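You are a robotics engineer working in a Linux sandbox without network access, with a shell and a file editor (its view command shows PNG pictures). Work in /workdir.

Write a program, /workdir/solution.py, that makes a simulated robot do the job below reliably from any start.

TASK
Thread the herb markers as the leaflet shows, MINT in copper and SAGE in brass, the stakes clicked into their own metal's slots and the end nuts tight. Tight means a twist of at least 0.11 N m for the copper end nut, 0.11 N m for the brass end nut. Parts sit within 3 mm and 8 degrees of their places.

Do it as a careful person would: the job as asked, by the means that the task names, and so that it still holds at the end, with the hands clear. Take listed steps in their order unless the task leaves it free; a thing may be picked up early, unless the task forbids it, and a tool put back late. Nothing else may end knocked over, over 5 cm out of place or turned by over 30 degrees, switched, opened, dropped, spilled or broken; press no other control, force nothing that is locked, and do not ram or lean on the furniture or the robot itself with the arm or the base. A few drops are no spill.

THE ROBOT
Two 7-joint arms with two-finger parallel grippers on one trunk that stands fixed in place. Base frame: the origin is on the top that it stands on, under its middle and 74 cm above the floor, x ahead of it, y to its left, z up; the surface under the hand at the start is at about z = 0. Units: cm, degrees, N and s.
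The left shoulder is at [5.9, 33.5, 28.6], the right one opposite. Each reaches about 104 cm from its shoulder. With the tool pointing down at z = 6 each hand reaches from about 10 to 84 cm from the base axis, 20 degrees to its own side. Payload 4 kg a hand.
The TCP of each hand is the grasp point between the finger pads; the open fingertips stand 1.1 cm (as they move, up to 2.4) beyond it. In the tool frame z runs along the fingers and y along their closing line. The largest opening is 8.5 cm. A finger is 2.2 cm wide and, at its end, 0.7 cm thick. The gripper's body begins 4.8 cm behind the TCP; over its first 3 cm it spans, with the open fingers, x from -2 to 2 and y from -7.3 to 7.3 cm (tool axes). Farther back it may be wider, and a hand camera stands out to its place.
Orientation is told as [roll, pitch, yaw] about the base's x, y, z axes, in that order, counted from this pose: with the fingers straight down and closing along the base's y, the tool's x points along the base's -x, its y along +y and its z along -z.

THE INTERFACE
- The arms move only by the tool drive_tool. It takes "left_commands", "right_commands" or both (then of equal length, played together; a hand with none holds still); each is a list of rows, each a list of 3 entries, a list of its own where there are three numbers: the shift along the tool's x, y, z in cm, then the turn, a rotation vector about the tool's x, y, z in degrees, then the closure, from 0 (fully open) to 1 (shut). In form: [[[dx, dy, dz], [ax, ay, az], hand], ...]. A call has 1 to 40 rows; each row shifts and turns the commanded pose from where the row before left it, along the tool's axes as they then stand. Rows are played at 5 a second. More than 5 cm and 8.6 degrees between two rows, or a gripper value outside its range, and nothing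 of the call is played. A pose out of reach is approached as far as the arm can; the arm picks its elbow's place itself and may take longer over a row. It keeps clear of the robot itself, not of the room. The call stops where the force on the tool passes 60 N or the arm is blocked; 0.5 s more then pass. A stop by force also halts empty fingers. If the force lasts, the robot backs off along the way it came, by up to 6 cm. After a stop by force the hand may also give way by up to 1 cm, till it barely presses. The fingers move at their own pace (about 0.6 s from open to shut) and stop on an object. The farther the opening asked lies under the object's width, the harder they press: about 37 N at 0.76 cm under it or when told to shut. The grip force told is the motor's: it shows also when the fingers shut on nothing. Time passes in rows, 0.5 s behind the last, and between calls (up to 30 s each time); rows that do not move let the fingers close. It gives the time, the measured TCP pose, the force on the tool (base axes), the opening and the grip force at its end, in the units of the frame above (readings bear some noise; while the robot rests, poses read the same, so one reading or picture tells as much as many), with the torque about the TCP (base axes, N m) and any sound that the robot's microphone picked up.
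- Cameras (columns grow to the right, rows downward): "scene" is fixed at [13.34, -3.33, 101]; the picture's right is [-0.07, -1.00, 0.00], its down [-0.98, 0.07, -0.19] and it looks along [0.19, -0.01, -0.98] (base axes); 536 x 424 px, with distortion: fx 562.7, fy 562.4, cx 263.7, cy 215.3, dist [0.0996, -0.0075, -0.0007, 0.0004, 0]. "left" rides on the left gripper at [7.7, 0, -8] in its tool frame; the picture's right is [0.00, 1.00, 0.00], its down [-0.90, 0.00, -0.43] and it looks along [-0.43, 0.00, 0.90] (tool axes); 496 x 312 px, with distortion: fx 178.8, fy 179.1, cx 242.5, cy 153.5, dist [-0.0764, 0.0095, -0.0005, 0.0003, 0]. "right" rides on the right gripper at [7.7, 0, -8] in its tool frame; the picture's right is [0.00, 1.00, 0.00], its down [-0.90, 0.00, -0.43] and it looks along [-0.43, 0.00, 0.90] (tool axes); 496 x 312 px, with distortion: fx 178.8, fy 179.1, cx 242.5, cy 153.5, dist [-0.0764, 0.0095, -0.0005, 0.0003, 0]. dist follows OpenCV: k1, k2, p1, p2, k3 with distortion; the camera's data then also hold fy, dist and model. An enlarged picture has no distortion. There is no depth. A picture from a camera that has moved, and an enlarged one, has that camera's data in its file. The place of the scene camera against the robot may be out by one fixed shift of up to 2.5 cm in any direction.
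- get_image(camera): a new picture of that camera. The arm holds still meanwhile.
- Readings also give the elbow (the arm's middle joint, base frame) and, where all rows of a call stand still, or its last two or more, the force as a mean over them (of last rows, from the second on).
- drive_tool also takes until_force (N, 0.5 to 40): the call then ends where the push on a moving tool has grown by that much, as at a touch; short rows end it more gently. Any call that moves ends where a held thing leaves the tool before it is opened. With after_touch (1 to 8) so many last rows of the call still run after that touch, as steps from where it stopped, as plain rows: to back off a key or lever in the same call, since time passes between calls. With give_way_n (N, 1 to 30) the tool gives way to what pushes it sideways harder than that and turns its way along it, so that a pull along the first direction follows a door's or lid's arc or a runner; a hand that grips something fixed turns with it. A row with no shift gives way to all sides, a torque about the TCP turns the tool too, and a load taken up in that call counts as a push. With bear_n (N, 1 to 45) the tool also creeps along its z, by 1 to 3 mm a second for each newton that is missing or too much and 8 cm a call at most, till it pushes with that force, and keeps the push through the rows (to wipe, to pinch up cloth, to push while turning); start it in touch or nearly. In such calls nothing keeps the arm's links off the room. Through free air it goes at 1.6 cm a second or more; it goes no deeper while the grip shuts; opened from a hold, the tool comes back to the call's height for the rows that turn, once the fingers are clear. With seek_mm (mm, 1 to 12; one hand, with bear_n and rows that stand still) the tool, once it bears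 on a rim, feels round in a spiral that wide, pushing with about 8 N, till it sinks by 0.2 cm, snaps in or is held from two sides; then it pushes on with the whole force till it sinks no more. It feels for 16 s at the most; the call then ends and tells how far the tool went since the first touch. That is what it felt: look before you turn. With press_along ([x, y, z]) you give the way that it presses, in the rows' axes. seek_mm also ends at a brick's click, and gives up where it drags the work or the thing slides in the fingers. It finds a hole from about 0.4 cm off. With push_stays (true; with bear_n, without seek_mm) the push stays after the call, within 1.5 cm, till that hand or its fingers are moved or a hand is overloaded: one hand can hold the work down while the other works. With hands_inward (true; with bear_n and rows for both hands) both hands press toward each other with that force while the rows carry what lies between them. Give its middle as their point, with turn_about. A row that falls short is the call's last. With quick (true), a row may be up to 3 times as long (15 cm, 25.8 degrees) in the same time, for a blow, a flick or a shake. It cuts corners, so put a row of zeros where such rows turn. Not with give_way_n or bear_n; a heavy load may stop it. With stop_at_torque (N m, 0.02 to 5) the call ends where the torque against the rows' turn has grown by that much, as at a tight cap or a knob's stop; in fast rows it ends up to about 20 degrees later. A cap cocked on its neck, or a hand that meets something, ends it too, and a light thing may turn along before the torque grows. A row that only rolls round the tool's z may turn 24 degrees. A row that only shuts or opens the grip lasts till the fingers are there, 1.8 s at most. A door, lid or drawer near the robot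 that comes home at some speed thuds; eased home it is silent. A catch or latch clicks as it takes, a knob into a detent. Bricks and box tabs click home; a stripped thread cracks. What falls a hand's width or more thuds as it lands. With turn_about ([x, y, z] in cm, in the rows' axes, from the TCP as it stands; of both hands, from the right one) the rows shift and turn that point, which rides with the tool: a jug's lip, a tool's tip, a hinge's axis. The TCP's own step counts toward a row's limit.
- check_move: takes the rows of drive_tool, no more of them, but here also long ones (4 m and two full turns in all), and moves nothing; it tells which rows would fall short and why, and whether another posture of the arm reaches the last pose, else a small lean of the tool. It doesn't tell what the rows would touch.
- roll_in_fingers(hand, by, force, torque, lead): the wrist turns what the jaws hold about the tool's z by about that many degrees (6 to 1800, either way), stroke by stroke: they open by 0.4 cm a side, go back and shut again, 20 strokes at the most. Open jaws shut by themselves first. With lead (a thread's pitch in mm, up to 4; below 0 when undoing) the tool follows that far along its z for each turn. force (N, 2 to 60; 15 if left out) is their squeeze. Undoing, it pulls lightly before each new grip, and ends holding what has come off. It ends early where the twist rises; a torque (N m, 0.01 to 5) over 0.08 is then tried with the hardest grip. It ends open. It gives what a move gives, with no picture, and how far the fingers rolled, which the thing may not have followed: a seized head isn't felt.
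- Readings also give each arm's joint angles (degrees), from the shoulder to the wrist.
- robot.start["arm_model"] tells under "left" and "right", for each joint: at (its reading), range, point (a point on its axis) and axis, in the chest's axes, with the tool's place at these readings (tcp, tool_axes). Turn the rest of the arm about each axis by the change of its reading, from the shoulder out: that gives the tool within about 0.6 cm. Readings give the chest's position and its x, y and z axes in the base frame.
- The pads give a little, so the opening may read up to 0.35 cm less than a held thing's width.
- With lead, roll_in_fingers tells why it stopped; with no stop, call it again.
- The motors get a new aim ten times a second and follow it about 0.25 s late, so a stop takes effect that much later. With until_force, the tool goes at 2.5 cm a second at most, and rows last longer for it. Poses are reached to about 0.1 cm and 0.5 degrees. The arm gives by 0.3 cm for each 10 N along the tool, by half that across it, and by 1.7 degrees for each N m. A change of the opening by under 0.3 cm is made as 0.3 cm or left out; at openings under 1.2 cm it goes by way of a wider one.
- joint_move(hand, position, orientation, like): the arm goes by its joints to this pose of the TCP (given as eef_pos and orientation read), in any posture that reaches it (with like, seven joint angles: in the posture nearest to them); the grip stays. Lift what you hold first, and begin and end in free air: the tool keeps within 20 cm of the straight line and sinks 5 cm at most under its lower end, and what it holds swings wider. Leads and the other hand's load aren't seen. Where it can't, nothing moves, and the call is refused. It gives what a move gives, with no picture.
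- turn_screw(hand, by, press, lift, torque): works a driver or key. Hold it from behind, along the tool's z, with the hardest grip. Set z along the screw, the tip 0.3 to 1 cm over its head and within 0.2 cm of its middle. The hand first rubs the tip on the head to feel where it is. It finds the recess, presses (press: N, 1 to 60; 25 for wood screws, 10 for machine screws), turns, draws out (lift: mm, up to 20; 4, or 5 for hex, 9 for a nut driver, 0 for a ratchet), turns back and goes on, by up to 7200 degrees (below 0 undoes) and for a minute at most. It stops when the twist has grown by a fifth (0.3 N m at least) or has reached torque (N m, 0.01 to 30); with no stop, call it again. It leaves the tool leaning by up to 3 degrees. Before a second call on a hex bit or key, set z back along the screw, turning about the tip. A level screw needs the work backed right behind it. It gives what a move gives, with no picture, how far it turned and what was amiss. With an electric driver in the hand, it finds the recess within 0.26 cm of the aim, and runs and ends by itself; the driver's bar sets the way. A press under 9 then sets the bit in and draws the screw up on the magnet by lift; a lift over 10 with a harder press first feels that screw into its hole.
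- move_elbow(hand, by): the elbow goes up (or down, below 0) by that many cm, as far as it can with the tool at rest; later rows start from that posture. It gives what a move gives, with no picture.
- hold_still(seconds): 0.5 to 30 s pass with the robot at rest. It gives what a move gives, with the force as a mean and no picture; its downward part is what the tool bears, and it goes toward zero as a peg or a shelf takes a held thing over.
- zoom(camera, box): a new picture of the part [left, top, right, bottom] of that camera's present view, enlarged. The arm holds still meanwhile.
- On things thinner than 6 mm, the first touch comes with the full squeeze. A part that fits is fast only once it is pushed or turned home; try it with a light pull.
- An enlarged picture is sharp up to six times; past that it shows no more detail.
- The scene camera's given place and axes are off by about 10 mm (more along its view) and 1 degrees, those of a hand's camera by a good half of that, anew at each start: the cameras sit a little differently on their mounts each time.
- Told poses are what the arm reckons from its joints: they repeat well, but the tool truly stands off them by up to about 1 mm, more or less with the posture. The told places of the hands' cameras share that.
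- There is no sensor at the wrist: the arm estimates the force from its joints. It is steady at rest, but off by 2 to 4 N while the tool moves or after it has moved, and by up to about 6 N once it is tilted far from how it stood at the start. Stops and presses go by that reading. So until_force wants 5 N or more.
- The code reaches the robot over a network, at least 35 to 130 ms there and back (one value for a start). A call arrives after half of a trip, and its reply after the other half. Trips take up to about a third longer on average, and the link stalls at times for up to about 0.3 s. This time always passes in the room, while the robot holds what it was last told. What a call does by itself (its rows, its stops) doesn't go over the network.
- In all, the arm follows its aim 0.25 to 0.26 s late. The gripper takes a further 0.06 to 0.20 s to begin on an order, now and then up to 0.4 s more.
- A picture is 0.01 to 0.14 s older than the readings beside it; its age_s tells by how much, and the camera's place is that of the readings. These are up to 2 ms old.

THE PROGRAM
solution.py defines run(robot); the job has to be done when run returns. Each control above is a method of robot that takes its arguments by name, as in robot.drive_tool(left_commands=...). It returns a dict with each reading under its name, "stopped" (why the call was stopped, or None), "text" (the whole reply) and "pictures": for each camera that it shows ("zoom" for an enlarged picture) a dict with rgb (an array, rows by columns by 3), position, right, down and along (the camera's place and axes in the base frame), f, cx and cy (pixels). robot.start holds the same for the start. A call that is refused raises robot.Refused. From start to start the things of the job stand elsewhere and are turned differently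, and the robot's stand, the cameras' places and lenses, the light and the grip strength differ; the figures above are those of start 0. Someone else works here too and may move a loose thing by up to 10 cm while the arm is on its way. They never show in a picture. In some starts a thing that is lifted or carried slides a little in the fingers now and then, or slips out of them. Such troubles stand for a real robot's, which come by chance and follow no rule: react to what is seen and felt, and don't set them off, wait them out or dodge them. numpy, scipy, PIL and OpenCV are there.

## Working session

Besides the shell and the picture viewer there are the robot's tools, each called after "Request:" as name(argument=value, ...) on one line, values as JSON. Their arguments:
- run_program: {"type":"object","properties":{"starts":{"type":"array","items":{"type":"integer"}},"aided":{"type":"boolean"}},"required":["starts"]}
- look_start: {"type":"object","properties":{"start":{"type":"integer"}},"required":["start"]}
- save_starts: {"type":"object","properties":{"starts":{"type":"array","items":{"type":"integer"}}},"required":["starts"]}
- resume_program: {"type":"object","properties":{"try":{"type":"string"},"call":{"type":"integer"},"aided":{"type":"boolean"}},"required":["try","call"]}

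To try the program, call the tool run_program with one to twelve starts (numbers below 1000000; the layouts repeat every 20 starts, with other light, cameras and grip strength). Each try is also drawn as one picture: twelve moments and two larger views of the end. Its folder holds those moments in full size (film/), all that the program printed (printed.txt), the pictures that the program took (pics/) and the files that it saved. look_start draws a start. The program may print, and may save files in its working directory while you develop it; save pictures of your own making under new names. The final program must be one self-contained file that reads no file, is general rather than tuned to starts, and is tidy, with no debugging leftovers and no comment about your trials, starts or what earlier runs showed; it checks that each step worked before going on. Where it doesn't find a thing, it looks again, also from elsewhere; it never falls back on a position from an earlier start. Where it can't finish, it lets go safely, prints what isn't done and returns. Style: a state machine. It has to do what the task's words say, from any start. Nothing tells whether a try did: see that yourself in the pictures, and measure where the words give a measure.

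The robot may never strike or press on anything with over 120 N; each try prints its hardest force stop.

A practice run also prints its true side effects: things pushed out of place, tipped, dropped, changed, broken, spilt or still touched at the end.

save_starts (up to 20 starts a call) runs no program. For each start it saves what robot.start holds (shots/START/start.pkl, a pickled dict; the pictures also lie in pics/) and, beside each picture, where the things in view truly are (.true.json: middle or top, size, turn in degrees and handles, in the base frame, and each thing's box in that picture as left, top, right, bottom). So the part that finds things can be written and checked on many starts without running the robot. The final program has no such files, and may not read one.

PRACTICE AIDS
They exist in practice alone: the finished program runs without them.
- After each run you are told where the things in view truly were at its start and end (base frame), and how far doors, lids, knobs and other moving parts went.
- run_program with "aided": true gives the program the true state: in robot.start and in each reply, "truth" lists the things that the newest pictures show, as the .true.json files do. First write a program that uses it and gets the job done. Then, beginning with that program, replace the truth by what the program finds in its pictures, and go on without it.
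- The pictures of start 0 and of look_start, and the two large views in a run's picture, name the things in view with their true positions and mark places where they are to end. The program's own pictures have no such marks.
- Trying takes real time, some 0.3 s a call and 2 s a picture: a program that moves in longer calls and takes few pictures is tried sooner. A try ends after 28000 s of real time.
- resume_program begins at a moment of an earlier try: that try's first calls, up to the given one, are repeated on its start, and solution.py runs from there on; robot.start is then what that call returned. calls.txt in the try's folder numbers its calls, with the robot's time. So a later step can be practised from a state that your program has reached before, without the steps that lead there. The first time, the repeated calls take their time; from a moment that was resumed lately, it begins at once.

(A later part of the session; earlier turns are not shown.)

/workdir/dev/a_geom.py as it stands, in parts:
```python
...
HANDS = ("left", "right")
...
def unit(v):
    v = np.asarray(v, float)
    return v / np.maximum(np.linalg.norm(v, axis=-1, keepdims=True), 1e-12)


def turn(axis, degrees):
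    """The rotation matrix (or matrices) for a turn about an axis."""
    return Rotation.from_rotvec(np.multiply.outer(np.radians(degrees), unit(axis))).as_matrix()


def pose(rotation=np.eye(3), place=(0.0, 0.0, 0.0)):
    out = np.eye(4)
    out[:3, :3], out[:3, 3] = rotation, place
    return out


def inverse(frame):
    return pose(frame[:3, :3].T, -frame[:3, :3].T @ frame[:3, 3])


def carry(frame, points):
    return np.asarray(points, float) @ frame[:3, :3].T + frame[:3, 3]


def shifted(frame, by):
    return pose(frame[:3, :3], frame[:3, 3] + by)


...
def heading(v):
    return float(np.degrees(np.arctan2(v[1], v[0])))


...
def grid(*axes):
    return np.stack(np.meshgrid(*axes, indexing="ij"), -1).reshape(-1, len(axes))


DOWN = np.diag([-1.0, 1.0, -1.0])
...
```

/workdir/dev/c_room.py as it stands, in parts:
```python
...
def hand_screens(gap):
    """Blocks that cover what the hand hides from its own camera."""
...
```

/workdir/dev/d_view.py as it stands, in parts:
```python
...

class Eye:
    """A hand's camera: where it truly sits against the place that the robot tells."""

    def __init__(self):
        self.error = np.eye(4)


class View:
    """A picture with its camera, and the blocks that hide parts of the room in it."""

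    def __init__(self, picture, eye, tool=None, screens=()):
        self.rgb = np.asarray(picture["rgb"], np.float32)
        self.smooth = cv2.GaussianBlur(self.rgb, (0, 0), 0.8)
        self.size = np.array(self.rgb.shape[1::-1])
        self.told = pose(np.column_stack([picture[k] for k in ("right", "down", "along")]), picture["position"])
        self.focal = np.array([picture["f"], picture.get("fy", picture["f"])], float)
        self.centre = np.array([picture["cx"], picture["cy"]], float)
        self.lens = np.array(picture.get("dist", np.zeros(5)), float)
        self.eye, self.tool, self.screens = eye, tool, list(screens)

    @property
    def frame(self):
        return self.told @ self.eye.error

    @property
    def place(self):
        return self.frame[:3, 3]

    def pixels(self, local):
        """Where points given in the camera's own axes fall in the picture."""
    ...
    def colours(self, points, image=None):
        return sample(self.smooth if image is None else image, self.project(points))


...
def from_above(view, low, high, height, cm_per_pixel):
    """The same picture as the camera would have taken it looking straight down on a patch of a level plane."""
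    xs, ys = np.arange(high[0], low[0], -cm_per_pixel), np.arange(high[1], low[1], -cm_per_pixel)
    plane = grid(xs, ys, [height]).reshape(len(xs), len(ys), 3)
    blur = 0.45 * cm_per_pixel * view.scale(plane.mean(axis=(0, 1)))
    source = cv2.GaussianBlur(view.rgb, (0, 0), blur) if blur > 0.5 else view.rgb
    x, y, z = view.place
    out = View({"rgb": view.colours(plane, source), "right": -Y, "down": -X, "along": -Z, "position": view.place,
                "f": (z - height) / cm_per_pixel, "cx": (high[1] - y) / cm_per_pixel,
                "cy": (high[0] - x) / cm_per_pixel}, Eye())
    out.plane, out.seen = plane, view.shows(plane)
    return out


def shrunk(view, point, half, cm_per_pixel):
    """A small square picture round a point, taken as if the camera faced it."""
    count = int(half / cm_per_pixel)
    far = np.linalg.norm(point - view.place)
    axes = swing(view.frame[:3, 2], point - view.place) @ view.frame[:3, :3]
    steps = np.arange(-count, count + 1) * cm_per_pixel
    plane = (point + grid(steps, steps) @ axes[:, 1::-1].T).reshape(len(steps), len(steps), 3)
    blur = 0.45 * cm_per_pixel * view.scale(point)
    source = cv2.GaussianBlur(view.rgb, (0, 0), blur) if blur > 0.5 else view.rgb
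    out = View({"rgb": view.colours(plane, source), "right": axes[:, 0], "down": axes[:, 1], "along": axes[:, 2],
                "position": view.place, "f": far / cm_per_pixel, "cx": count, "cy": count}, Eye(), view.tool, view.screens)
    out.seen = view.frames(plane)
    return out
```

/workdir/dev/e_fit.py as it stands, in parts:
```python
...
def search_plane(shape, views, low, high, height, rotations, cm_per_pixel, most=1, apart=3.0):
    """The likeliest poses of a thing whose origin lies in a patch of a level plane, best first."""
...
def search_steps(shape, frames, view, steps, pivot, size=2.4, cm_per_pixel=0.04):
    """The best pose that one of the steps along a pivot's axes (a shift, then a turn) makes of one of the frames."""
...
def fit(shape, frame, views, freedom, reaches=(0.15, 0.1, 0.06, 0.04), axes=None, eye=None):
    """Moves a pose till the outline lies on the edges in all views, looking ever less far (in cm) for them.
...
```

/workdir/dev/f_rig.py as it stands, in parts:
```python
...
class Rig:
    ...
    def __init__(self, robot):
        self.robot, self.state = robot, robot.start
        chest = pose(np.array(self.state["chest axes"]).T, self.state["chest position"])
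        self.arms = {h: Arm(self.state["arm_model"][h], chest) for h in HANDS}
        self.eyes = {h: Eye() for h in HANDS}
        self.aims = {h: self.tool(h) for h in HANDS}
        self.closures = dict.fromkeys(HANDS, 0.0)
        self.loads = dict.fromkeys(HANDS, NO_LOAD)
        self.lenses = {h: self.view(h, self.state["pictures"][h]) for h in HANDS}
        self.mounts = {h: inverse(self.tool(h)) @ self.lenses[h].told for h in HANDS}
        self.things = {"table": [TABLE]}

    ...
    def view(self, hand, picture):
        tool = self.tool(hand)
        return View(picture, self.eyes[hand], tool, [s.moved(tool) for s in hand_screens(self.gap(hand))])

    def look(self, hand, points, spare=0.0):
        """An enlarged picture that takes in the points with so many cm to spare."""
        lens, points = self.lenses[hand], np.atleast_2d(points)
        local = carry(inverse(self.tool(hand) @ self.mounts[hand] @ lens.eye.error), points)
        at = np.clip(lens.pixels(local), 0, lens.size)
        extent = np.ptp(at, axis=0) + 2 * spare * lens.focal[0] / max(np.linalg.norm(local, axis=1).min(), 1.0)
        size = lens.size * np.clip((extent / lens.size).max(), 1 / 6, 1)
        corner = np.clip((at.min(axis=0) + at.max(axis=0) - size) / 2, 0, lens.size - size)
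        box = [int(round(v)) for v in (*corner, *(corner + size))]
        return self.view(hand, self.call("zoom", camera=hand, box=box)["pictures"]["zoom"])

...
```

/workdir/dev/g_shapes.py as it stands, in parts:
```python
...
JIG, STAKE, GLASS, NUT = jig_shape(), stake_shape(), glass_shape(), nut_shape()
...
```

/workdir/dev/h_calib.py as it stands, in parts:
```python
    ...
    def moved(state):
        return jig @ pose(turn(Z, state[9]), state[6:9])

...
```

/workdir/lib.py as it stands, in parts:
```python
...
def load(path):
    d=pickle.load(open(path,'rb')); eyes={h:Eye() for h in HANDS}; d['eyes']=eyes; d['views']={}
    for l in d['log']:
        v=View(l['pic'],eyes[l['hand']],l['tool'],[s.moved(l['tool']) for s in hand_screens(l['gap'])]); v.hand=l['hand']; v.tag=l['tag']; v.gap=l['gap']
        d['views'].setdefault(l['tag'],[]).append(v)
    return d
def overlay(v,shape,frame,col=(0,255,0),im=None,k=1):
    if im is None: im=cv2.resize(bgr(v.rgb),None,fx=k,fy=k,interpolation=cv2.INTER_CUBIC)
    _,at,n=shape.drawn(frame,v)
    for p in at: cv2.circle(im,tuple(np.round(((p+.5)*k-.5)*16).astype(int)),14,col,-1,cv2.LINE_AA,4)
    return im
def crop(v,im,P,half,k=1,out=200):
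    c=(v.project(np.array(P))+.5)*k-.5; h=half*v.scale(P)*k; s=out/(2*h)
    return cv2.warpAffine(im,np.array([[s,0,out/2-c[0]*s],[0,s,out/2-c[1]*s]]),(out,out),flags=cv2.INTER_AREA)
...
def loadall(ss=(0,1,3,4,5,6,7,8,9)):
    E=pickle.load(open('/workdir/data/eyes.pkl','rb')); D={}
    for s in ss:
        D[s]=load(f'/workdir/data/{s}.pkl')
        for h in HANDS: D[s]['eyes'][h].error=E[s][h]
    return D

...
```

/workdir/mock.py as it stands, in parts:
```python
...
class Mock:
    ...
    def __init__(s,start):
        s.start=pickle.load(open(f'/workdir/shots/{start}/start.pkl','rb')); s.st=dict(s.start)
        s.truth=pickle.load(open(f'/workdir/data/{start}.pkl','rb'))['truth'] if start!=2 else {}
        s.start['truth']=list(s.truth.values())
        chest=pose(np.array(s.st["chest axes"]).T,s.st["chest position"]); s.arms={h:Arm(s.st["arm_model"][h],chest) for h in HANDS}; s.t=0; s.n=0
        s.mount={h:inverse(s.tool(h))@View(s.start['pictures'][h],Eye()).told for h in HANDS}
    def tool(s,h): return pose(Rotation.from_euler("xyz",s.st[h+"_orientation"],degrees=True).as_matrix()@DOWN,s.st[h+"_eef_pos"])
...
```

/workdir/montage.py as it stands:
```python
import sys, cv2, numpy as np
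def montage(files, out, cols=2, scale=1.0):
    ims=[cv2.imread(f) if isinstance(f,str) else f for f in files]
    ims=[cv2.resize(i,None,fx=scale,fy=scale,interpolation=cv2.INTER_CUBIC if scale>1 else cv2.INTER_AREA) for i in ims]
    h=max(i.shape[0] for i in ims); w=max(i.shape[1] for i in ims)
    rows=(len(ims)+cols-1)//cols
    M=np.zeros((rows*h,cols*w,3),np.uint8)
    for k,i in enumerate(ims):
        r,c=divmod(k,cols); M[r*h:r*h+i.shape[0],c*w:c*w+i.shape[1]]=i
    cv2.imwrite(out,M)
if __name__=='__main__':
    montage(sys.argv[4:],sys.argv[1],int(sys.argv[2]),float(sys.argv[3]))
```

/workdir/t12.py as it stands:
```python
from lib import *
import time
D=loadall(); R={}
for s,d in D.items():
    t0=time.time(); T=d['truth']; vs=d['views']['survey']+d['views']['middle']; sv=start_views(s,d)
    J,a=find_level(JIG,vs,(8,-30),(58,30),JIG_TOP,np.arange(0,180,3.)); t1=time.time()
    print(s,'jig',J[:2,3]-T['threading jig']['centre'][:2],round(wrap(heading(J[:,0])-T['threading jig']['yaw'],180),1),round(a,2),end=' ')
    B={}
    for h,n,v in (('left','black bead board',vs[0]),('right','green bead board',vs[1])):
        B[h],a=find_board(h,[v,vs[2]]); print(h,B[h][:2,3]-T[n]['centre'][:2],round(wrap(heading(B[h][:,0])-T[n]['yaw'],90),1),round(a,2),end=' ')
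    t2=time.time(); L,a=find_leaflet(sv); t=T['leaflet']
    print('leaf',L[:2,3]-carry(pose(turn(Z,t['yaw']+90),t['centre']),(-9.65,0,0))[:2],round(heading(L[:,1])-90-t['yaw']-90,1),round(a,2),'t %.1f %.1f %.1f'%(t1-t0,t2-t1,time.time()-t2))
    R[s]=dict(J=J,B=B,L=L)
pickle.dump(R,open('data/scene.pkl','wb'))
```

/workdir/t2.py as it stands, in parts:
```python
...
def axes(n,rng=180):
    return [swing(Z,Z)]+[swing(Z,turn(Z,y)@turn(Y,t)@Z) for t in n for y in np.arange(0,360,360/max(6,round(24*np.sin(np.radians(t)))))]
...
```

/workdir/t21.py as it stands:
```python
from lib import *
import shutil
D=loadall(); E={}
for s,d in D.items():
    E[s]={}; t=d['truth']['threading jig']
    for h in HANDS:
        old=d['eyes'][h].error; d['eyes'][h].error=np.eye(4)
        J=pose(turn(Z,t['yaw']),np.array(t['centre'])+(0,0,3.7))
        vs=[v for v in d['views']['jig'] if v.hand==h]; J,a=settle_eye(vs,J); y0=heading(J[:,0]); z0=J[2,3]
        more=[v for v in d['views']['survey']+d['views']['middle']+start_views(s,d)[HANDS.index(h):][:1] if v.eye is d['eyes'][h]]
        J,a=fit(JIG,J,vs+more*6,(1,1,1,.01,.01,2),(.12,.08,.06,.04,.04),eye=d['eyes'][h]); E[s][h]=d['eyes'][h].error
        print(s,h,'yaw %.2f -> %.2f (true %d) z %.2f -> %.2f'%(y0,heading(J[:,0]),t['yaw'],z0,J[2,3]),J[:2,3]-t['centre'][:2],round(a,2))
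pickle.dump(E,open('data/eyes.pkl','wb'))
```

View /workdir/v/m.png

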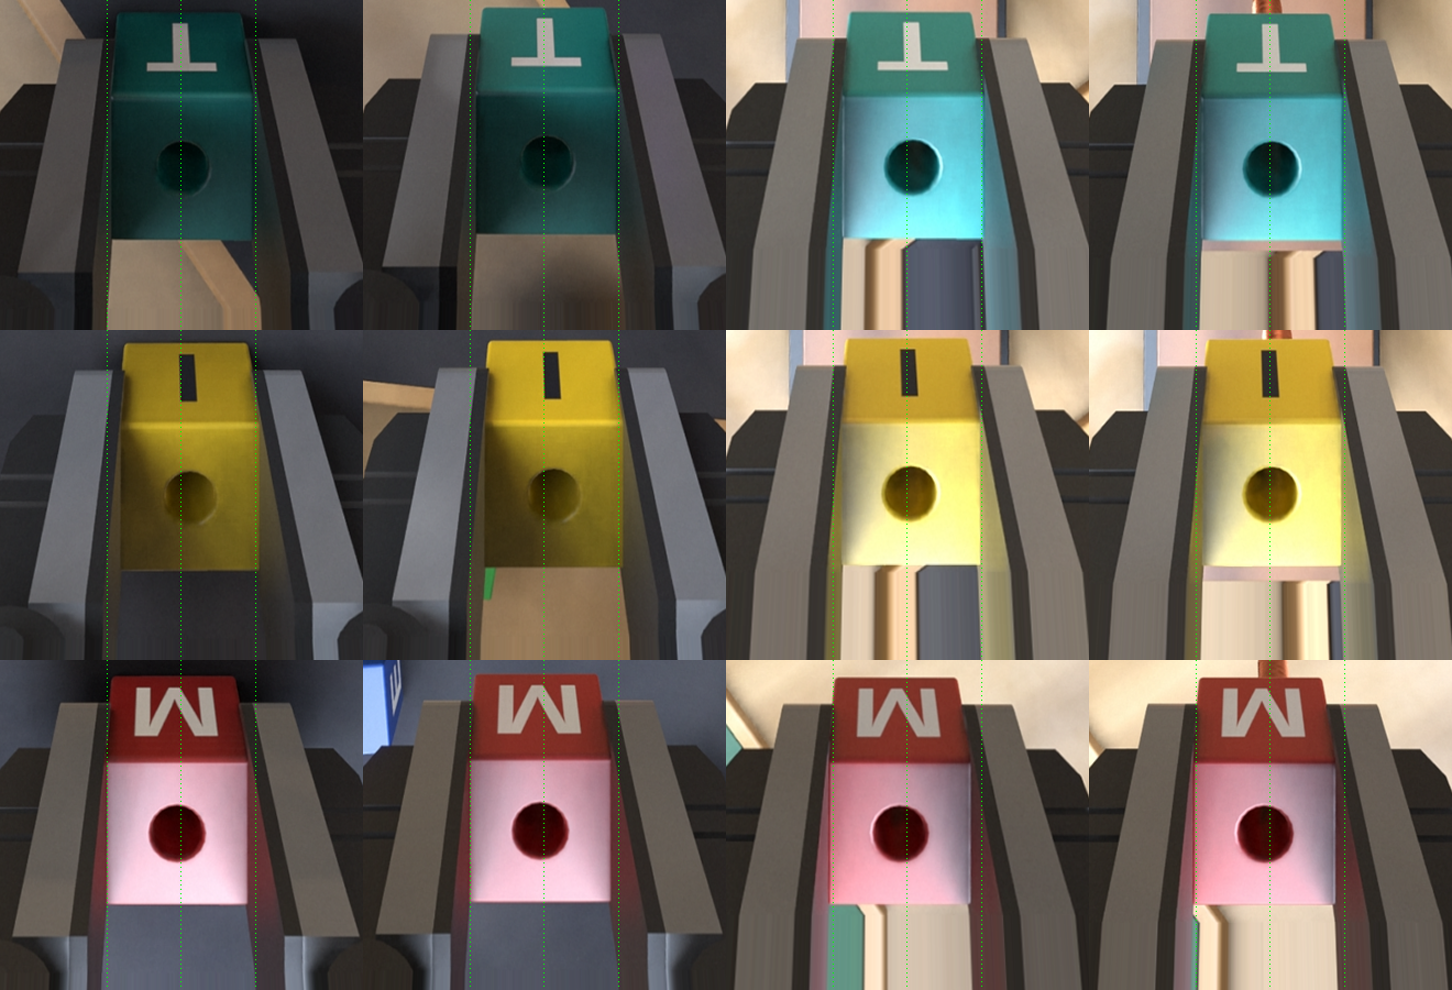

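```bash
cd /workdir; cat > t27.py <<'E'
from lib import *
D=loadall((0,1,4,5,6,7))
for s,d in D.items():
    t=d['truth']['threading jig']
    for h in HANDS:
        allv=[v for vs in d['views'].values() for v in vs if v.hand==h]
        Ms=np.array([inverse(v.tool)@v.told for v in allv]); M=pose(Rotation.from_matrix(Ms[:,:3,:3]).mean().as_matrix(),Ms[:,:3,3].mean(0))
        w=np.array([(inverse(M)@m)[:3,3]@M[:3,:3].T@v.tool[:3,:3].T for m,v in zip(Ms,allv)])
        out='%d %s mount sd %s world mean %s sd %s rot sd %s'%(s,h[0],Ms[:,:3,3].std(0),w.mean(0),w.std(0),np.degrees(Rotation.from_matrix(M[:3,:3].T@Ms[:,:3,:3]).as_rotvec()).std(0))
        vs=[v for v in d['views']['jig'] if v.hand==h]
        for mode in (0,1):
            if mode:
                for v in vs: v.told=v.tool@M
            J=pose(turn(Z,t['yaw']),np.array(t['centre'])+(0,0,3.7))
            J,a=fit(JIG,J,vs,(1,1,1,.01,.01,2),(.3,.2,.12,.08,.06,.04),eye=d['eyes'][h])
            r=np.array([fit(JIG,J,[v],(1,1,.001,.01,.01,2),(.1,.06,.04))[0][:3,3]-J[:3,3] for v in vs])
            out+=' | %.3f a %.2f z %.2f'%(np.sqrt((r**2).sum(1).mean()),a,J[2,3])
        print(out)
E
python3 t27.py
```

```text
0 l mount sd [0.07 0.06 0.01] world mean [-0.   -0.07 -0.  ] sd [0.05 0.03 0.01] rot sd [0.04 0.05 0.04] | 0.016 a 0.85 z 7.28 | 0.014 a 0.85 z 7.40
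0 r mount sd [0.02 0.03 0.01] world mean [-0.01 -0.02  0.  ] sd [0.02 0.03 0.01] rot sd [0.04 0.06 0.04] | 0.019 a 0.83 z 7.36 | 0.016 a 0.84 z 7.36
1 l mount sd [0.07 0.06 0.02] world mean [ 0.02 -0.07 -0.01] sd [0.04 0.04 0.02] rot sd [0.05 0.06 0.04] | 0.020 a 0.84 z 7.22 | 0.019 a 0.83 z 7.32
1 r mount sd [0.03 0.03 0.02] world mean [-0.   -0.03 -0.  ] sd [0.02 0.02 0.02] rot sd [0.05 0.06 0.04] | 0.018 a 0.84 z 7.39 | 0.025 a 0.83 z 7.39
4 l mount sd [0.06 0.08 0.02] world mean [ 0.   -0.08 -0.  ] sd [0.04 0.05 0.02] rot sd [0.06 0.07 0.05] | 0.014 a 0.84 z 7.31 | 0.022 a 0.83 z 7.43
4 r mount sd [0.03 0.04 0.02] world mean [-0.01 -0.03  0.  ] sd [0.03 0.02 0.02] rot sd [0.07 0.08 0.05] | 0.015 a 0.88 z 7.33 | 0.016 a 0.88 z 7.39
5 l mount sd [0.06 0.08 0.02] world mean [ 0.    0.09 -0.  ] sd [0.03 0.04 0.02] rot sd [0.05 0.05 0.06] | 0.025 a 0.83 z 7.32 | 0.012 a 0.84 z 7.45
5 r mount sd [0.03 0.04 0.01] world mean [ 0.    0.03 -0.  ] sd [0.03 0.02 0.01] rot sd [0.06 0.08 0.05] | 0.012 a 0.86 z 7.35 | 0.016 a 0.86 z 7.37
6 l mount sd [0.08 0.06 0.02] world mean [ 0.09  0.01 -0.  ] sd [0.03 0.04 0.02] rot sd [0.04 0.05 0.05] | 0.017 a 0.84 z 7.21 | 0.021 a 0.82 z 7.34
6 r mount sd [0.03 0.03 0.02] world mean [ 0.03 -0.01 -0.  ] sd [0.02 0.02 0.02] rot sd [0.04 0.04 0.03] | 0.073 a 0.76 z 7.51 | 0.071 a 0.76 z 7.53
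7 l mount sd [0.05 0.05 0.02] world mean [ 0.04  0.02 -0.  ] sd [0.03 0.04 0.02] rot sd [0.06 0.05 0.04] | 0.025 a 0.83 z 7.29 | 0.019 a 0.84 z 7.36
7 r mount sd [0.03 0.03 0.02] world mean [ 0.02  0.   -0.  ] sd [0.03 0.02 0.02] rot sd [0.06 0.04 0.03] | 0.021 a 0.84 z 7.44 | 0.021 a 0.83 z 7.51
```

```bash
cd /workdir; python3 - <<'E'
import re
p='dev/d_view.py'; s=open(p).read()
a=s.index('class Eye:'); b=s.index('    @property\n    def frame')
s=s[:a]+'''class Eye:
    """A camera's mount: the place in the tool frame that the robot tells, and how far it truly sits off that."""

    def __init__(self, mount=np.eye(4)):
        self.mount, self.error = mount, np.eye(4)


class View:
    """A picture with its camera, the pose of the tool that bears it, and the blocks that hide things in it."""

    def __init__(self, picture, eye, tool, screens=()):
        self.rgb = np.asarray(picture["rgb"], np.float32)
        self.smooth = cv2.GaussianBlur(self.rgb, (0, 0), 0.8)
        self.size = np.array(self.rgb.shape[1::-1])
        self.focal = np.array([picture["f"], picture.get("fy", picture["f"])], float)
        self.centre = np.array([picture["cx"], picture["cy"]], float)
        self.lens = np.array(picture.get("dist", np.zeros(5)), float)
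        self.eye, self.tool, self.told, self.screens = eye, tool, tool @ eye.mount, list(screens)

'''+s[b:]
s=s.replace('''    out = View({"rgb": view.colours(plane, source), "right": -Y, "down": -X, "along": -Z, "position": view.place,
                "f": (z - height) / cm_per_pixel, "cx": (high[1] - y) / cm_per_pixel,
                "cy": (high[0] - x) / cm_per_pixel}, Eye())''','''    picture = {"rgb": view.colours(plane, source), "f": (z - height) / cm_per_pixel,
               "cx": (high[1] - y) / cm_per_pixel, "cy": (high[0] - x) / cm_per_pixel}
    out = View(picture, Eye(), pose(np.column_stack([-Y, -X, -Z]), view.place))''')
s=s.replace('''    out = View({"rgb": view.colours(plane, source), "right": axes[:, 0], "down": axes[:, 1], "along": axes[:, 2],
                "position": view.place, "f": far / cm_per_pixel, "cx": count, "cy": count}, Eye(), view.tool, view.screens)''','''    picture = {"rgb": view.colours(plane, source), "f": far / cm_per_pixel, "cx": count, "cy": count}
    out = View(picture, Eye(), pose(axes, view.place), view.screens)''')
open(p,'w').write(s)
p='dev/f_rig.py'; s=open(p).read()
s=s.replace('''        self.eyes = {h: Eye() for h in HANDS}
''','''        self.eyes = {h: Eye(inverse(self.tool(h)) @ camera_pose(self.state["pictures"][h])) for h in HANDS}
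''')
s=s.replace('''        self.mounts = {h: inverse(self.tool(h)) @ self.lenses[h].told for h in HANDS}
''','')
s=s.replace("self.tool(hand) @ self.mounts[hand] @ lens.eye.error","self.tool(hand) @ lens.eye.mount @ lens.eye.error")
open(p,'w').write(s)
p='dev/d_view.py'; s=open(p).read()
s=s.replace('''class Eye:''','''def camera_pose(picture):
    return pose(np.column_stack([picture[k] for k in ("right", "down", "along")]), picture["position"])


class Eye:''')
open(p,'w').write(s)
p='lib.py'; s=open(p).read()
s=s.replace("eyes={h:Eye() for h in HANDS}; d['eyes']","eyes={h:Eye(next((inverse(l['tool'])@camera_pose(l['pic']) for l in d['log'] if l['hand']==h),np.eye(4))) for h in HANDS}; d['eyes']")
open(p,'w').write(s)
p='mock.py'; s=open(p).read()
s=s.replace("View(s.start['pictures'][h],Eye()).told","camera_pose(s.start['pictures'][h])")
open(p,'w').write(s)
E
python3 t21.py; python3 t12.py
```

```text
0 left yaw 0.86 -> 0.84 (true 1) z 7.40 -> 7.39 [0.03 0.03] 0.84
0 right yaw 0.52 -> 0.41 (true 1) z 7.36 -> 7.34 [ 0.11 -0.01] 0.88
1 left yaw 81.34 -> 82.47 (true 82) z 7.32 -> 7.31 [0.1  0.03] 0.87
1 right yaw 81.97 -> 82.20 (true 82) z 7.40 -> 7.37 [-0.03 -0.04] 0.82
3 left yaw 53.54 -> 53.67 (true 54) z 7.43 -> 7.43 [-0.03  0.03] 0.86
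3 right yaw 53.23 -> 53.53 (true 54) z 7.37 -> 7.36 [-0.04  0.03] 0.81
4 left yaw 163.74 -> 164.04 (true 164) z 7.43 -> 7.43 [-0.01  0.11] 0.64
4 right yaw 164.34 -> 163.96 (true 164) z 7.39 -> 7.39 [0.03 0.11] 0.9
5 left yaw -51.93 -> -52.35 (true -52) z 7.45 -> 7.27 [0.08 0.03] 0.86
5 right yaw -52.98 -> -52.58 (true -52) z 7.37 -> 7.35 [0.12 0.03] 0.87
6 left yaw -98.11 -> -97.43 (true -97) z 7.35 -> 7.34 [0.01 0.03] 0.83
6 right yaw -97.20 -> -97.63 (true -97) z 7.52 -> 7.51 [-0.04 -0.02] 0.84
7 left yaw -156.27 -> -156.07 (true -156) z 7.36 -> 7.37 [0.04 0.08] 0.84
7 right yaw -156.14 -> -156.30 (true -156) z 7.51 -> 7.46 [ 0.05 -0.  ] 0.83
8 left yaw -14.57 -> -14.11 (true -14) z 7.45 -> 7.42 [-0.03  0.09] 0.89
8 right yaw -13.92 -> -14.24 (true -14) z 7.41 -> 7.40 [ 0.01 -0.03] 0.92
9 left yaw -19.20 -> -18.86 (true -19) z 7.38 -> 7.31 [-0.03 -0.03] 0.82
9 right yaw -19.12 -> -19.04 (true -19) z 7.41 -> 7.39 [ 0.01 -0.05] 0.82
0 jig [ 0.12 -0.02] -0.7 0.9 left [ 0.07 -0.06] 0.1 0.93 right [-0.01 -0.02] -0.3 0.95 leaf [-0.15 -0.27] 1.0 0.24 t 1.4 1.0 1.6
1 jig [0.1  0.03] 0.4 0.91 left [-0.02  0.13] 0.2 0.92 right [-0.13 -0.06] -0.2 0.95 leaf [ 0.25 -0.08] 1.0 0.2 t 1.4 0.9 1.5
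3 jig [-0.04  0.02] -0.5 0.88 left [-0.05  0.12] 0.1 0.95 right [-0.09  0.  ] -0.2 0.96 leaf [ 0.25 -0.2 ] 0.0 0.2 t 1.4 0.9 1.6
4 jig [0.03 0.08] 0.0 0.94 left [ 0.06 -0.02] -0.1 0.96 right [-0.05  0.07] -0.0 0.95 leaf [ 0.15 -0.32] 1.0 0.21 t 1.4 1.0 1.6
5 jig [0.1  0.02] -0.2 0.9 left [ 0.05 -0.05] -0.0 0.92 right [-0.03 -0.03] -0.3 0.96 leaf [ 0.25 -0.52] 1.0 0.25 t 1.4 0.9 1.6
6 jig [-0.04 -0.04] -0.7 0.92 left [ 0.04 -0.05] 0.0 0.93 right [-0.23 -0.04] -0.3 0.93 leaf [ 0.05 -0.57] 1.0 0.23 t 1.4 0.9 1.6
7 jig [0.03 0.1 ] -0.2 0.85 left [0.02 0.18] 0.3 0.93 right [-0.04 -0.04] 0.1 0.96 leaf [0.24 0.11] -1.0 0.24 t 1.4 1.0 1.6
8 jig [-0.04  0.08] -0.2 0.96 left [-0.02  0.13] 0.0 0.92 right [-0.09  0.03] -0.2 0.95 leaf [-0.05 -0.23] 1.0 0.2 t 1.4 1.0 1.6
9 jig [-0.   -0.05] 0.3 0.9 left [-0.01 -0.01] 0.0 0.92 right [-0.07 -0.07] -0.2 0.95 leaf [ 0.05 -0.05] 0.0 0.23 t 1.4 0.9 1.5
```

```bash
cd /workdir; cat > t25.py <<'E'
from lib import *
import time
d=pickle.load(open('runs/013_start3/log.pkl','rb')); rng=np.random.default_rng(1); D=loadall((3,))[3]
def V(l): return View(l['pic'],D['eyes'][l['hand']],l['tool'],[s.moved(l['tool']) for s in hand_screens(l['gap'])])
kinds=[GLASS_BEAD,CUBES['T'],CUBES['I'],CUBES['M'],CUBES['S'],NUTS['copper']]; zs=[2.95,2.2,2.2,2.2,2.2,1.81]; xs=[-.2,0,.04,0,0,.04]
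def in_hand(view,kind,frame):
    axes=view.tool[:3,:3]; pivot=pose(axes,frame[:3,3])
    steps=grid(np.arange(-.96,1,.04),[0],np.arange(-.9,1,.1),[0],np.arange(-30,33,5),[0])
    found=search_steps(kind.shape,[frame],view,steps,pivot,2.6,.03)
    ray=unit(found[:3,3]-view.place)
    r=[fit(kind.shape,shifted(found,ray*k),[view],(.2,.04,.2,.5,3,.5),(.06,.04,.03),axes) for k in (-.6,-.3,0,.3,.6)]
    return found,*max(r,key=lambda x:x[1])
k=-1; ims=[]
def fm(F): H=inverse(l['tool'])@F; return '%s %5.1f'%(H[:3,3],np.degrees(np.arctan2(H[0,2],-H[2,2])))
for l in d['log']:
    if l['tag']=='pre': k+=1
    if l['tag'] not in ('gripped','held','over3','over1'): continue
    v=V(l); kind=kinds[k]; F0=l['tool']@pose(DOWN,(xs[k],0,zs[k])); out=[]
    for n in range(2):
        F=F0 if n==0 else l['tool']@pose(turn(Y,rng.normal(0,10))@DOWN,(xs[k]+rng.normal(0,.3),0,zs[k]+rng.normal(0,.3)))
        t0=time.time(); S,G,a=in_hand(v,kind,F)
        out.append('%s a %.2f |'%(fm(G),a))
        if n==0 and l['tag']!='gripped': ims.append(crop(v,overlay(v,kind.shape,G,k=2),G[:3,3],1.7,2,300))
    G,a=fit(kind.shape,F0,[v],(.2,.04,.01,.01,.01,.01),(.15,.1,.06,.04,.03),l['tool'][:3,:3]); out.append('%s a %.2f |'%(fm(G),a))
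    print(kind.name[:6],l['tag'][:5].ljust(5),*out,round(time.time()-t0,2))
montage(ims,'v/m.png',6,.85)
E
python3 t25.py
```

```text
glass  gripp [-0.26 -0.01  3.  ]   0.8 a 0.63 | [-0.26 -0.01  3.  ]   1.0 a 0.63 | [-0.22 -0.01  2.95]   0.0 a 0.64 | 0.11
glass  held  [-0.27 -0.01  3.02]   0.4 a 0.66 | [-0.26 -0.01  3.01]   0.9 a 0.66 | [-0.21 -0.01  2.95]   0.0 a 0.66 | 0.13
glass  over3 [-0.21 -0.01  2.95]  -1.8 a 0.62 | [-0.25 -0.02  3.  ]  -1.7 a 0.62 | [-0.22 -0.01  2.95]  -0.0 a 0.62 | 0.11
glass  over1 [-0.21 -0.01  2.94]  -1.6 a 0.60 | [-0.24 -0.02  2.98]  -0.4 a 0.62 | [-0.22 -0.02  2.95]  -0.0 a 0.61 | 0.11
T bead gripp [0.06 0.01 2.1 ]   1.0 a 0.81 | [0.07 0.01 2.1 ]   1.0 a 0.82 | [0.   0.03 2.2 ]   0.0 a 0.79 | 0.11
T bead held  [0.03 0.02 2.15]  -0.9 a 0.84 | [0.03 0.02 2.15]  -0.9 a 0.83 | [-0.03  0.03  2.2 ]  -0.0 a 0.81 | 0.11
T bead over3 [-0.1   0.02  2.35]  -1.8 a 0.74 | [ 0.01 -0.    2.16]  -1.1 a 0.74 | [-0.02  0.03  2.2 ]  -0.0 a 0.77 | 0.1
T bead over1 [ 0.02 -0.01  2.16]  -1.0 a 0.74 | [ 0.02 -0.01  2.16]  -1.0 a 0.73 | [-0.04 -0.    2.2 ]  -0.0 a 0.69 | 0.11
I bead gripp [0.13 0.01 2.03]   1.4 a 0.75 | [0.13 0.01 2.03]   1.4 a 0.75 | [0.02 0.04 2.2 ]   0.0 a 0.71 | 0.09
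I bead held  [0.04 0.   2.15]  -1.3 a 0.73 | [0.04 0.   2.15]  -1.3 a 0.73 | [0.02 0.04 2.2 ]   0.0 a 0.71 | 0.13
I bead over3 [-0.17  0.03  2.51]  -2.2 a 0.71 | [ 0.04 -0.01  2.14]  -1.0 a 0.73 | [-0.02  0.    2.2 ]  -0.0 a 0.69 | 0.12
I bead over1 [ 0.04 -0.    2.14]  -1.1 a 0.74 | [0.   0.01 2.19]  -1.1 a 0.75 | [-0.02  0.01  2.2 ]  -0.0 a 0.68 | 0.12
M bead gripp [0.06 0.01 2.11]  -1.7 a 0.74 | [0.06 0.01 2.11]  -1.7 a 0.74 | [-0.02  0.03  2.2 ]  -0.0 a 0.66 | 0.1
M bead held  [0.02 0.01 2.15]  -1.4 a 0.74 | [0.02 0.01 2.15]  -1.4 a 0.74 | [-0.02  0.01  2.2 ]  -0.0 a 0.66 | 0.1
M bead over3 [0.01 0.02 2.17]  -1.5 a 0.77 | [0.07 0.02 2.09]  -1.2 a 0.77 | [0.01 0.03 2.2 ]   0.0 a 0.67 | 0.12
M bead over1 [0.06 0.01 2.1 ]   0.4 a 0.69 | [-0.01  0.03  2.21]  -1.5 a 0.75 | [0.   0.03 2.2 ]   0.0 a 0.67 | 0.12
S bead gripp [0.06 0.02 2.  ]   0.7 a 0.72 | [ 0.02 -0.01  2.05]   1.1 a 0.71 | [-0.07  0.    2.2 ]   0.0 a 0.67 | 0.1
S bead held  [ 0.   -0.01  2.07]   1.3 a 0.69 | [-0.08  0.    2.17]  -2.6 a 0.72 | [-0.08  0.03  2.2 ]   0.0 a 0.64 | 0.11
S bead over3 [-0.01 -0.01  2.07]   0.5 a 0.65 | [-0.04 -0.01  2.12]  -1.4 a 0.71 | [-0.13  0.01  2.2 ]  -0.0 a 0.63 | 0.1
S bead over1 [-0.04 -0.01  2.12]  -1.2 a 0.70 | [-0.05 -0.01  2.12]  -1.2 a 0.70 | [-0.12  0.    2.2 ]  -0.0 a 0.65 | 0.11
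copper gripp [ 0.15 -0.    1.61]   0.0 a 0.77 | [-0.05  0.03  1.85]   3.3 a 0.73 | [0.01 0.04 1.81]  -0.0 a 0.78 | 0.1
copper held  [0.03 0.02 1.77]  -0.1 a 0.82 | [0.13 0.02 1.64]   2.1 a 0.76 | [0.01 0.03 1.81]  -0.0 a 0.82 | 0.1
copper over3 [0.04 0.02 1.75]   0.0 a 0.80 | [0.11 0.02 1.68]   2.1 a 0.73 | [0.   0.03 1.81]  -0.0 a 0.79 | 0.15
copper over1 [-0.09  0.04  1.9 ]  -6.3 a 0.77 | [0.09 0.01 1.68]   0.3 a 0.74 | [0.   0.03 1.81]  -0.0 a 0.80 | 0.11
```

```bash
cd /workdir
cat > t28.py <<'E'
from lib import *
import time
D=loadall(); ims=[]
LYING=np.column_stack([Y,Z,X])
AX=np.vstack([np.outer(np.linspace(-5.5,-.6,12),Z)+.3*X,np.outer(np.linspace(-5.5,-.6,12),Z)-.3*X,np.outer(np.linspace(.2,1,4),Z)+.5*X,np.outer(np.linspace(.2,1,4),Z)-.5*X,np.outer(np.linspace(2,9,12),Z)])
def yellowness(c):
    c=c[c.max(1)<250] if (c.max(1)<250).sum()>3 else c
    return np.median((c[:,1]-c[:,2])/np.maximum(c[:,0]-c[:,2],5)), np.median((c[:,0]-c[:,2])/(c[:,0]+10))
for s,d in D.items():
    T=d['truth']; v=d['views']['survey'][1]; t0=time.time()
    S=search_plane(STAKE,[v],(9,-53),(51,7),2.8,turn(Z,np.arange(0,360,3.))@LYING,.17,6,2.5); out=[]
    for F in S:
        G,a=fit(STAKE,F,[v],(.5,.5,.01,.01,.01,3),(.3,.2,.2),np.eye(3))
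        e=min(np.linalg.norm(carry(G,1.9*Z+.2*Z)-T[m+' marker stake']['centre']) for m in ('copper','brass'))
        out.append('%.1f h%4.0f a%.2f y%.2f s%.2f|'%(e,heading(G[:3,2]),a,*yellowness(v.colours(carry(G,AX)))))
    print(s,*out,round(time.time()-t0,1))
    for m in ('copper','brass'):
        vs=d['views'][m+' marker stake']; c=np.array(T[m+' marker stake']['centre']); F=pose(turn(Z,2)@LYING,c-2.1*X+(.3,.2,.5))
        G=search_plane(STAKE,vs,F[:2,3]-9,F[:2,3]+9,2.8,turn(Z,np.arange(-6,6,1.5))@LYING,.08)[0]
        G,a=fit(STAKE,G,vs,(.5,1,.5,6,3,10),(.3,.2,.1,.05))
        print('    ',m,carry(G,2.1*Z)-c,G[:3,2],G[:3,1],round(a,2),np.round(yellowness(np.vstack([w.colours(carry(G,AX)) for w in vs])),2))
E
python3 t28.py
```

```text
0 0.0 h  -0 a0.87 y0.68 s0.63| 0.0 h  -0 a0.86 y0.27 s0.61| 10.9 h  88 a0.47 y0.50 s0.28| 11.2 h -91 a0.51 y0.49 s0.29| 11.1 h  88 a0.41 y0.50 s0.29| 16.6 h   0 a0.35 y0.49 s0.34| 1.1
     copper [ 0.09 -0.02 -0.13] [ 1.   -0.01 -0.01] [0.01 0.01 1.  ] 0.76 [0.28 0.62]
     brass [ 0.07 -0.04 -0.  ] [ 1.   -0.01  0.01] [-0.01 -0.01  1.  ] 0.63 [0.68 0.62]
1 0.1 h  -0 a0.90 y0.30 s0.57| 0.1 h  -0 a0.90 y0.75 s0.60| 10.7 h  89 a0.45 y0.60 s0.28| 10.2 h -91 a0.51 y0.67 s0.24| 10.4 h -91 a0.46 y0.65 s0.24| 5.8 h  89 a0.54 y0.80 s0.07| 1.0
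     copper [-0.03 -0.03 -0.05] [ 1.   -0.   -0.01] [0.01 0.05 1.  ] 0.84 [0.29 0.59]
     brass [ 0.   -0.02 -0.16] [ 1.   -0.01  0.  ] [-0.   -0.04  1.  ] 0.77 [0.74 0.6 ]
3 0.0 h  -0 a0.91 y0.30 s0.55| 0.0 h  -0 a0.90 y0.77 s0.58| 10.9 h  90 a0.57 y0.66 s0.21| 10.4 h -91 a0.45 y0.79 s0.17| 11.2 h -90 a0.49 y0.67 s0.22| 10.9 h  88 a0.48 y0.69 s0.19| 1.0
     copper [ 0.01  0.01 -0.05] [ 1. -0. -0.] [ 0.   -0.05  1.  ] 0.78 [0.29 0.57]
     brass [ 0.04  0.01 -0.15] [ 1.   -0.   -0.01] [ 0.01 -0.03  1.  ] 0.73 [0.76 0.59]
4 0.1 h  -0 a0.89 y0.89 s0.50| 0.1 h  -0 a0.88 y0.33 s0.41| 17.6 h -91 a0.49 y-1.38 s-0.19| 10.6 h  87 a0.39 y0.86 s0.10| 19.8 h  90 a0.50 y0.71 s0.15| 31.2 h-180 a0.46 y0.64 s0.20| 0.9
     copper [0.13 0.11 0.02] [ 1. -0. -0.] [0.   0.04 1.  ] 0.8 [0.3  0.47]
     brass [ 0.14  0.07 -0.22] [ 1.   -0.    0.01] [-0.01 -0.03  1.  ] 0.75 [0.88 0.5 ]
5 0.1 h  -0 a0.89 y0.32 s0.51| 0.0 h  -0 a0.87 y0.75 s0.49| 18.7 h -90 a0.51 y0.25 s0.19| 9.9 h  90 a0.47 y1.95 s-0.24| 20.5 h  88 a0.41 y0.42 s0.15| 10.8 h -90 a0.52 y0.56 s0.25| 1.1
     copper [ 0.09 -0.04 -0.08] [ 1.   -0.01 -0.01] [ 0.01 -0.03  1.  ] 0.73 [0.28 0.56]
     brass [ 0.1  -0.04 -0.09] [ 1.   -0.01 -0.  ] [0.   0.04 1.  ] 0.76 [0.73 0.59]
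6 0.2 h  -0 a0.87 y0.79 s0.51| 0.2 h  -0 a0.88 y0.37 s0.45| 10.9 h  88 a0.45 y0.64 s0.23| 11.0 h -88 a0.45 y0.62 s0.24| 10.7 h -90 a0.48 y0.67 s0.22| 11.1 h  88 a0.38 y0.64 s0.24| 1.0
     copper [ 0.07 -5.52 -0.  ] [ 1.   -0.01 -0.01] [0.01 0.04 1.  ] 0.7 [0.74 0.55]
     brass [ 0.04 -0.04  0.  ] [ 1.   -0.    0.01] [-0.01 -0.02  1.  ] 0.6 [0.77 0.47]
7 0.1 h   0 a0.86 y0.73 s0.62| 0.1 h   0 a0.91 y0.32 s0.60| 11.1 h -88 a0.53 y0.56 s0.27| 10.9 h  88 a0.51 y0.56 s0.27| 10.3 h -89 a0.43 y2.31 s-0.13| 11.2 h  88 a0.45 y0.56 s0.27| 1.1
     copper [-0.03 -0.04 -0.06] [1.   0.   0.01] [-0.01 -0.04  1.  ] 0.71 [0.31 0.6 ]
     brass [ 0.03 -0.05 -0.  ] [ 1. -0. -0.] [ 0.   -0.05  1.  ] 0.69 [0.72 0.62]
8 0.0 h  -0 a0.89 y0.90 s0.36| 0.0 h  -0 a0.87 y0.35 s0.34| 10.6 h  88 a0.58 y0.58 s0.20| 19.0 h  88 a0.44 y0.55 s0.14| 2.0 h-175 a0.45 y0.75 s-0.45| 11.7 h -90 a0.58 y0.59 s0.20| 1.0
     copper [ 0.09 -0.01 -0.05] [ 1.   -0.   -0.01] [0.01 0.06 1.  ] 0.8 [0.29 0.51]
     brass [ 0.09  0.01 -0.05] [ 1. -0.  0.] [-0.   -0.04  1.  ] 0.72 [0.8  0.54]
9 10.7 h  90 a0.55 y0.51 s0.29| 18.3 h -91 a0.48 y0.16 s0.12| 0.1 h  -0 a0.88 y0.75 s0.58| 0.0 h  -0 a0.89 y0.30 s0.54| 10.8 h -90 a0.64 y0.52 s0.29| 10.9 h  90 a0.54 y0.51 s0.29| 1.0
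     copper [ 0.05 -0.02 -0.05] [ 1.   -0.01 -0.01] [0.01 0.05 1.  ] 0.8 [0.27 0.56]
     brass [ 0.06  0.01 -0.03] [ 1.   -0.01 -0.  ] [ 0.   -0.01  1.  ] 0.7 [0.74 0.58]
```

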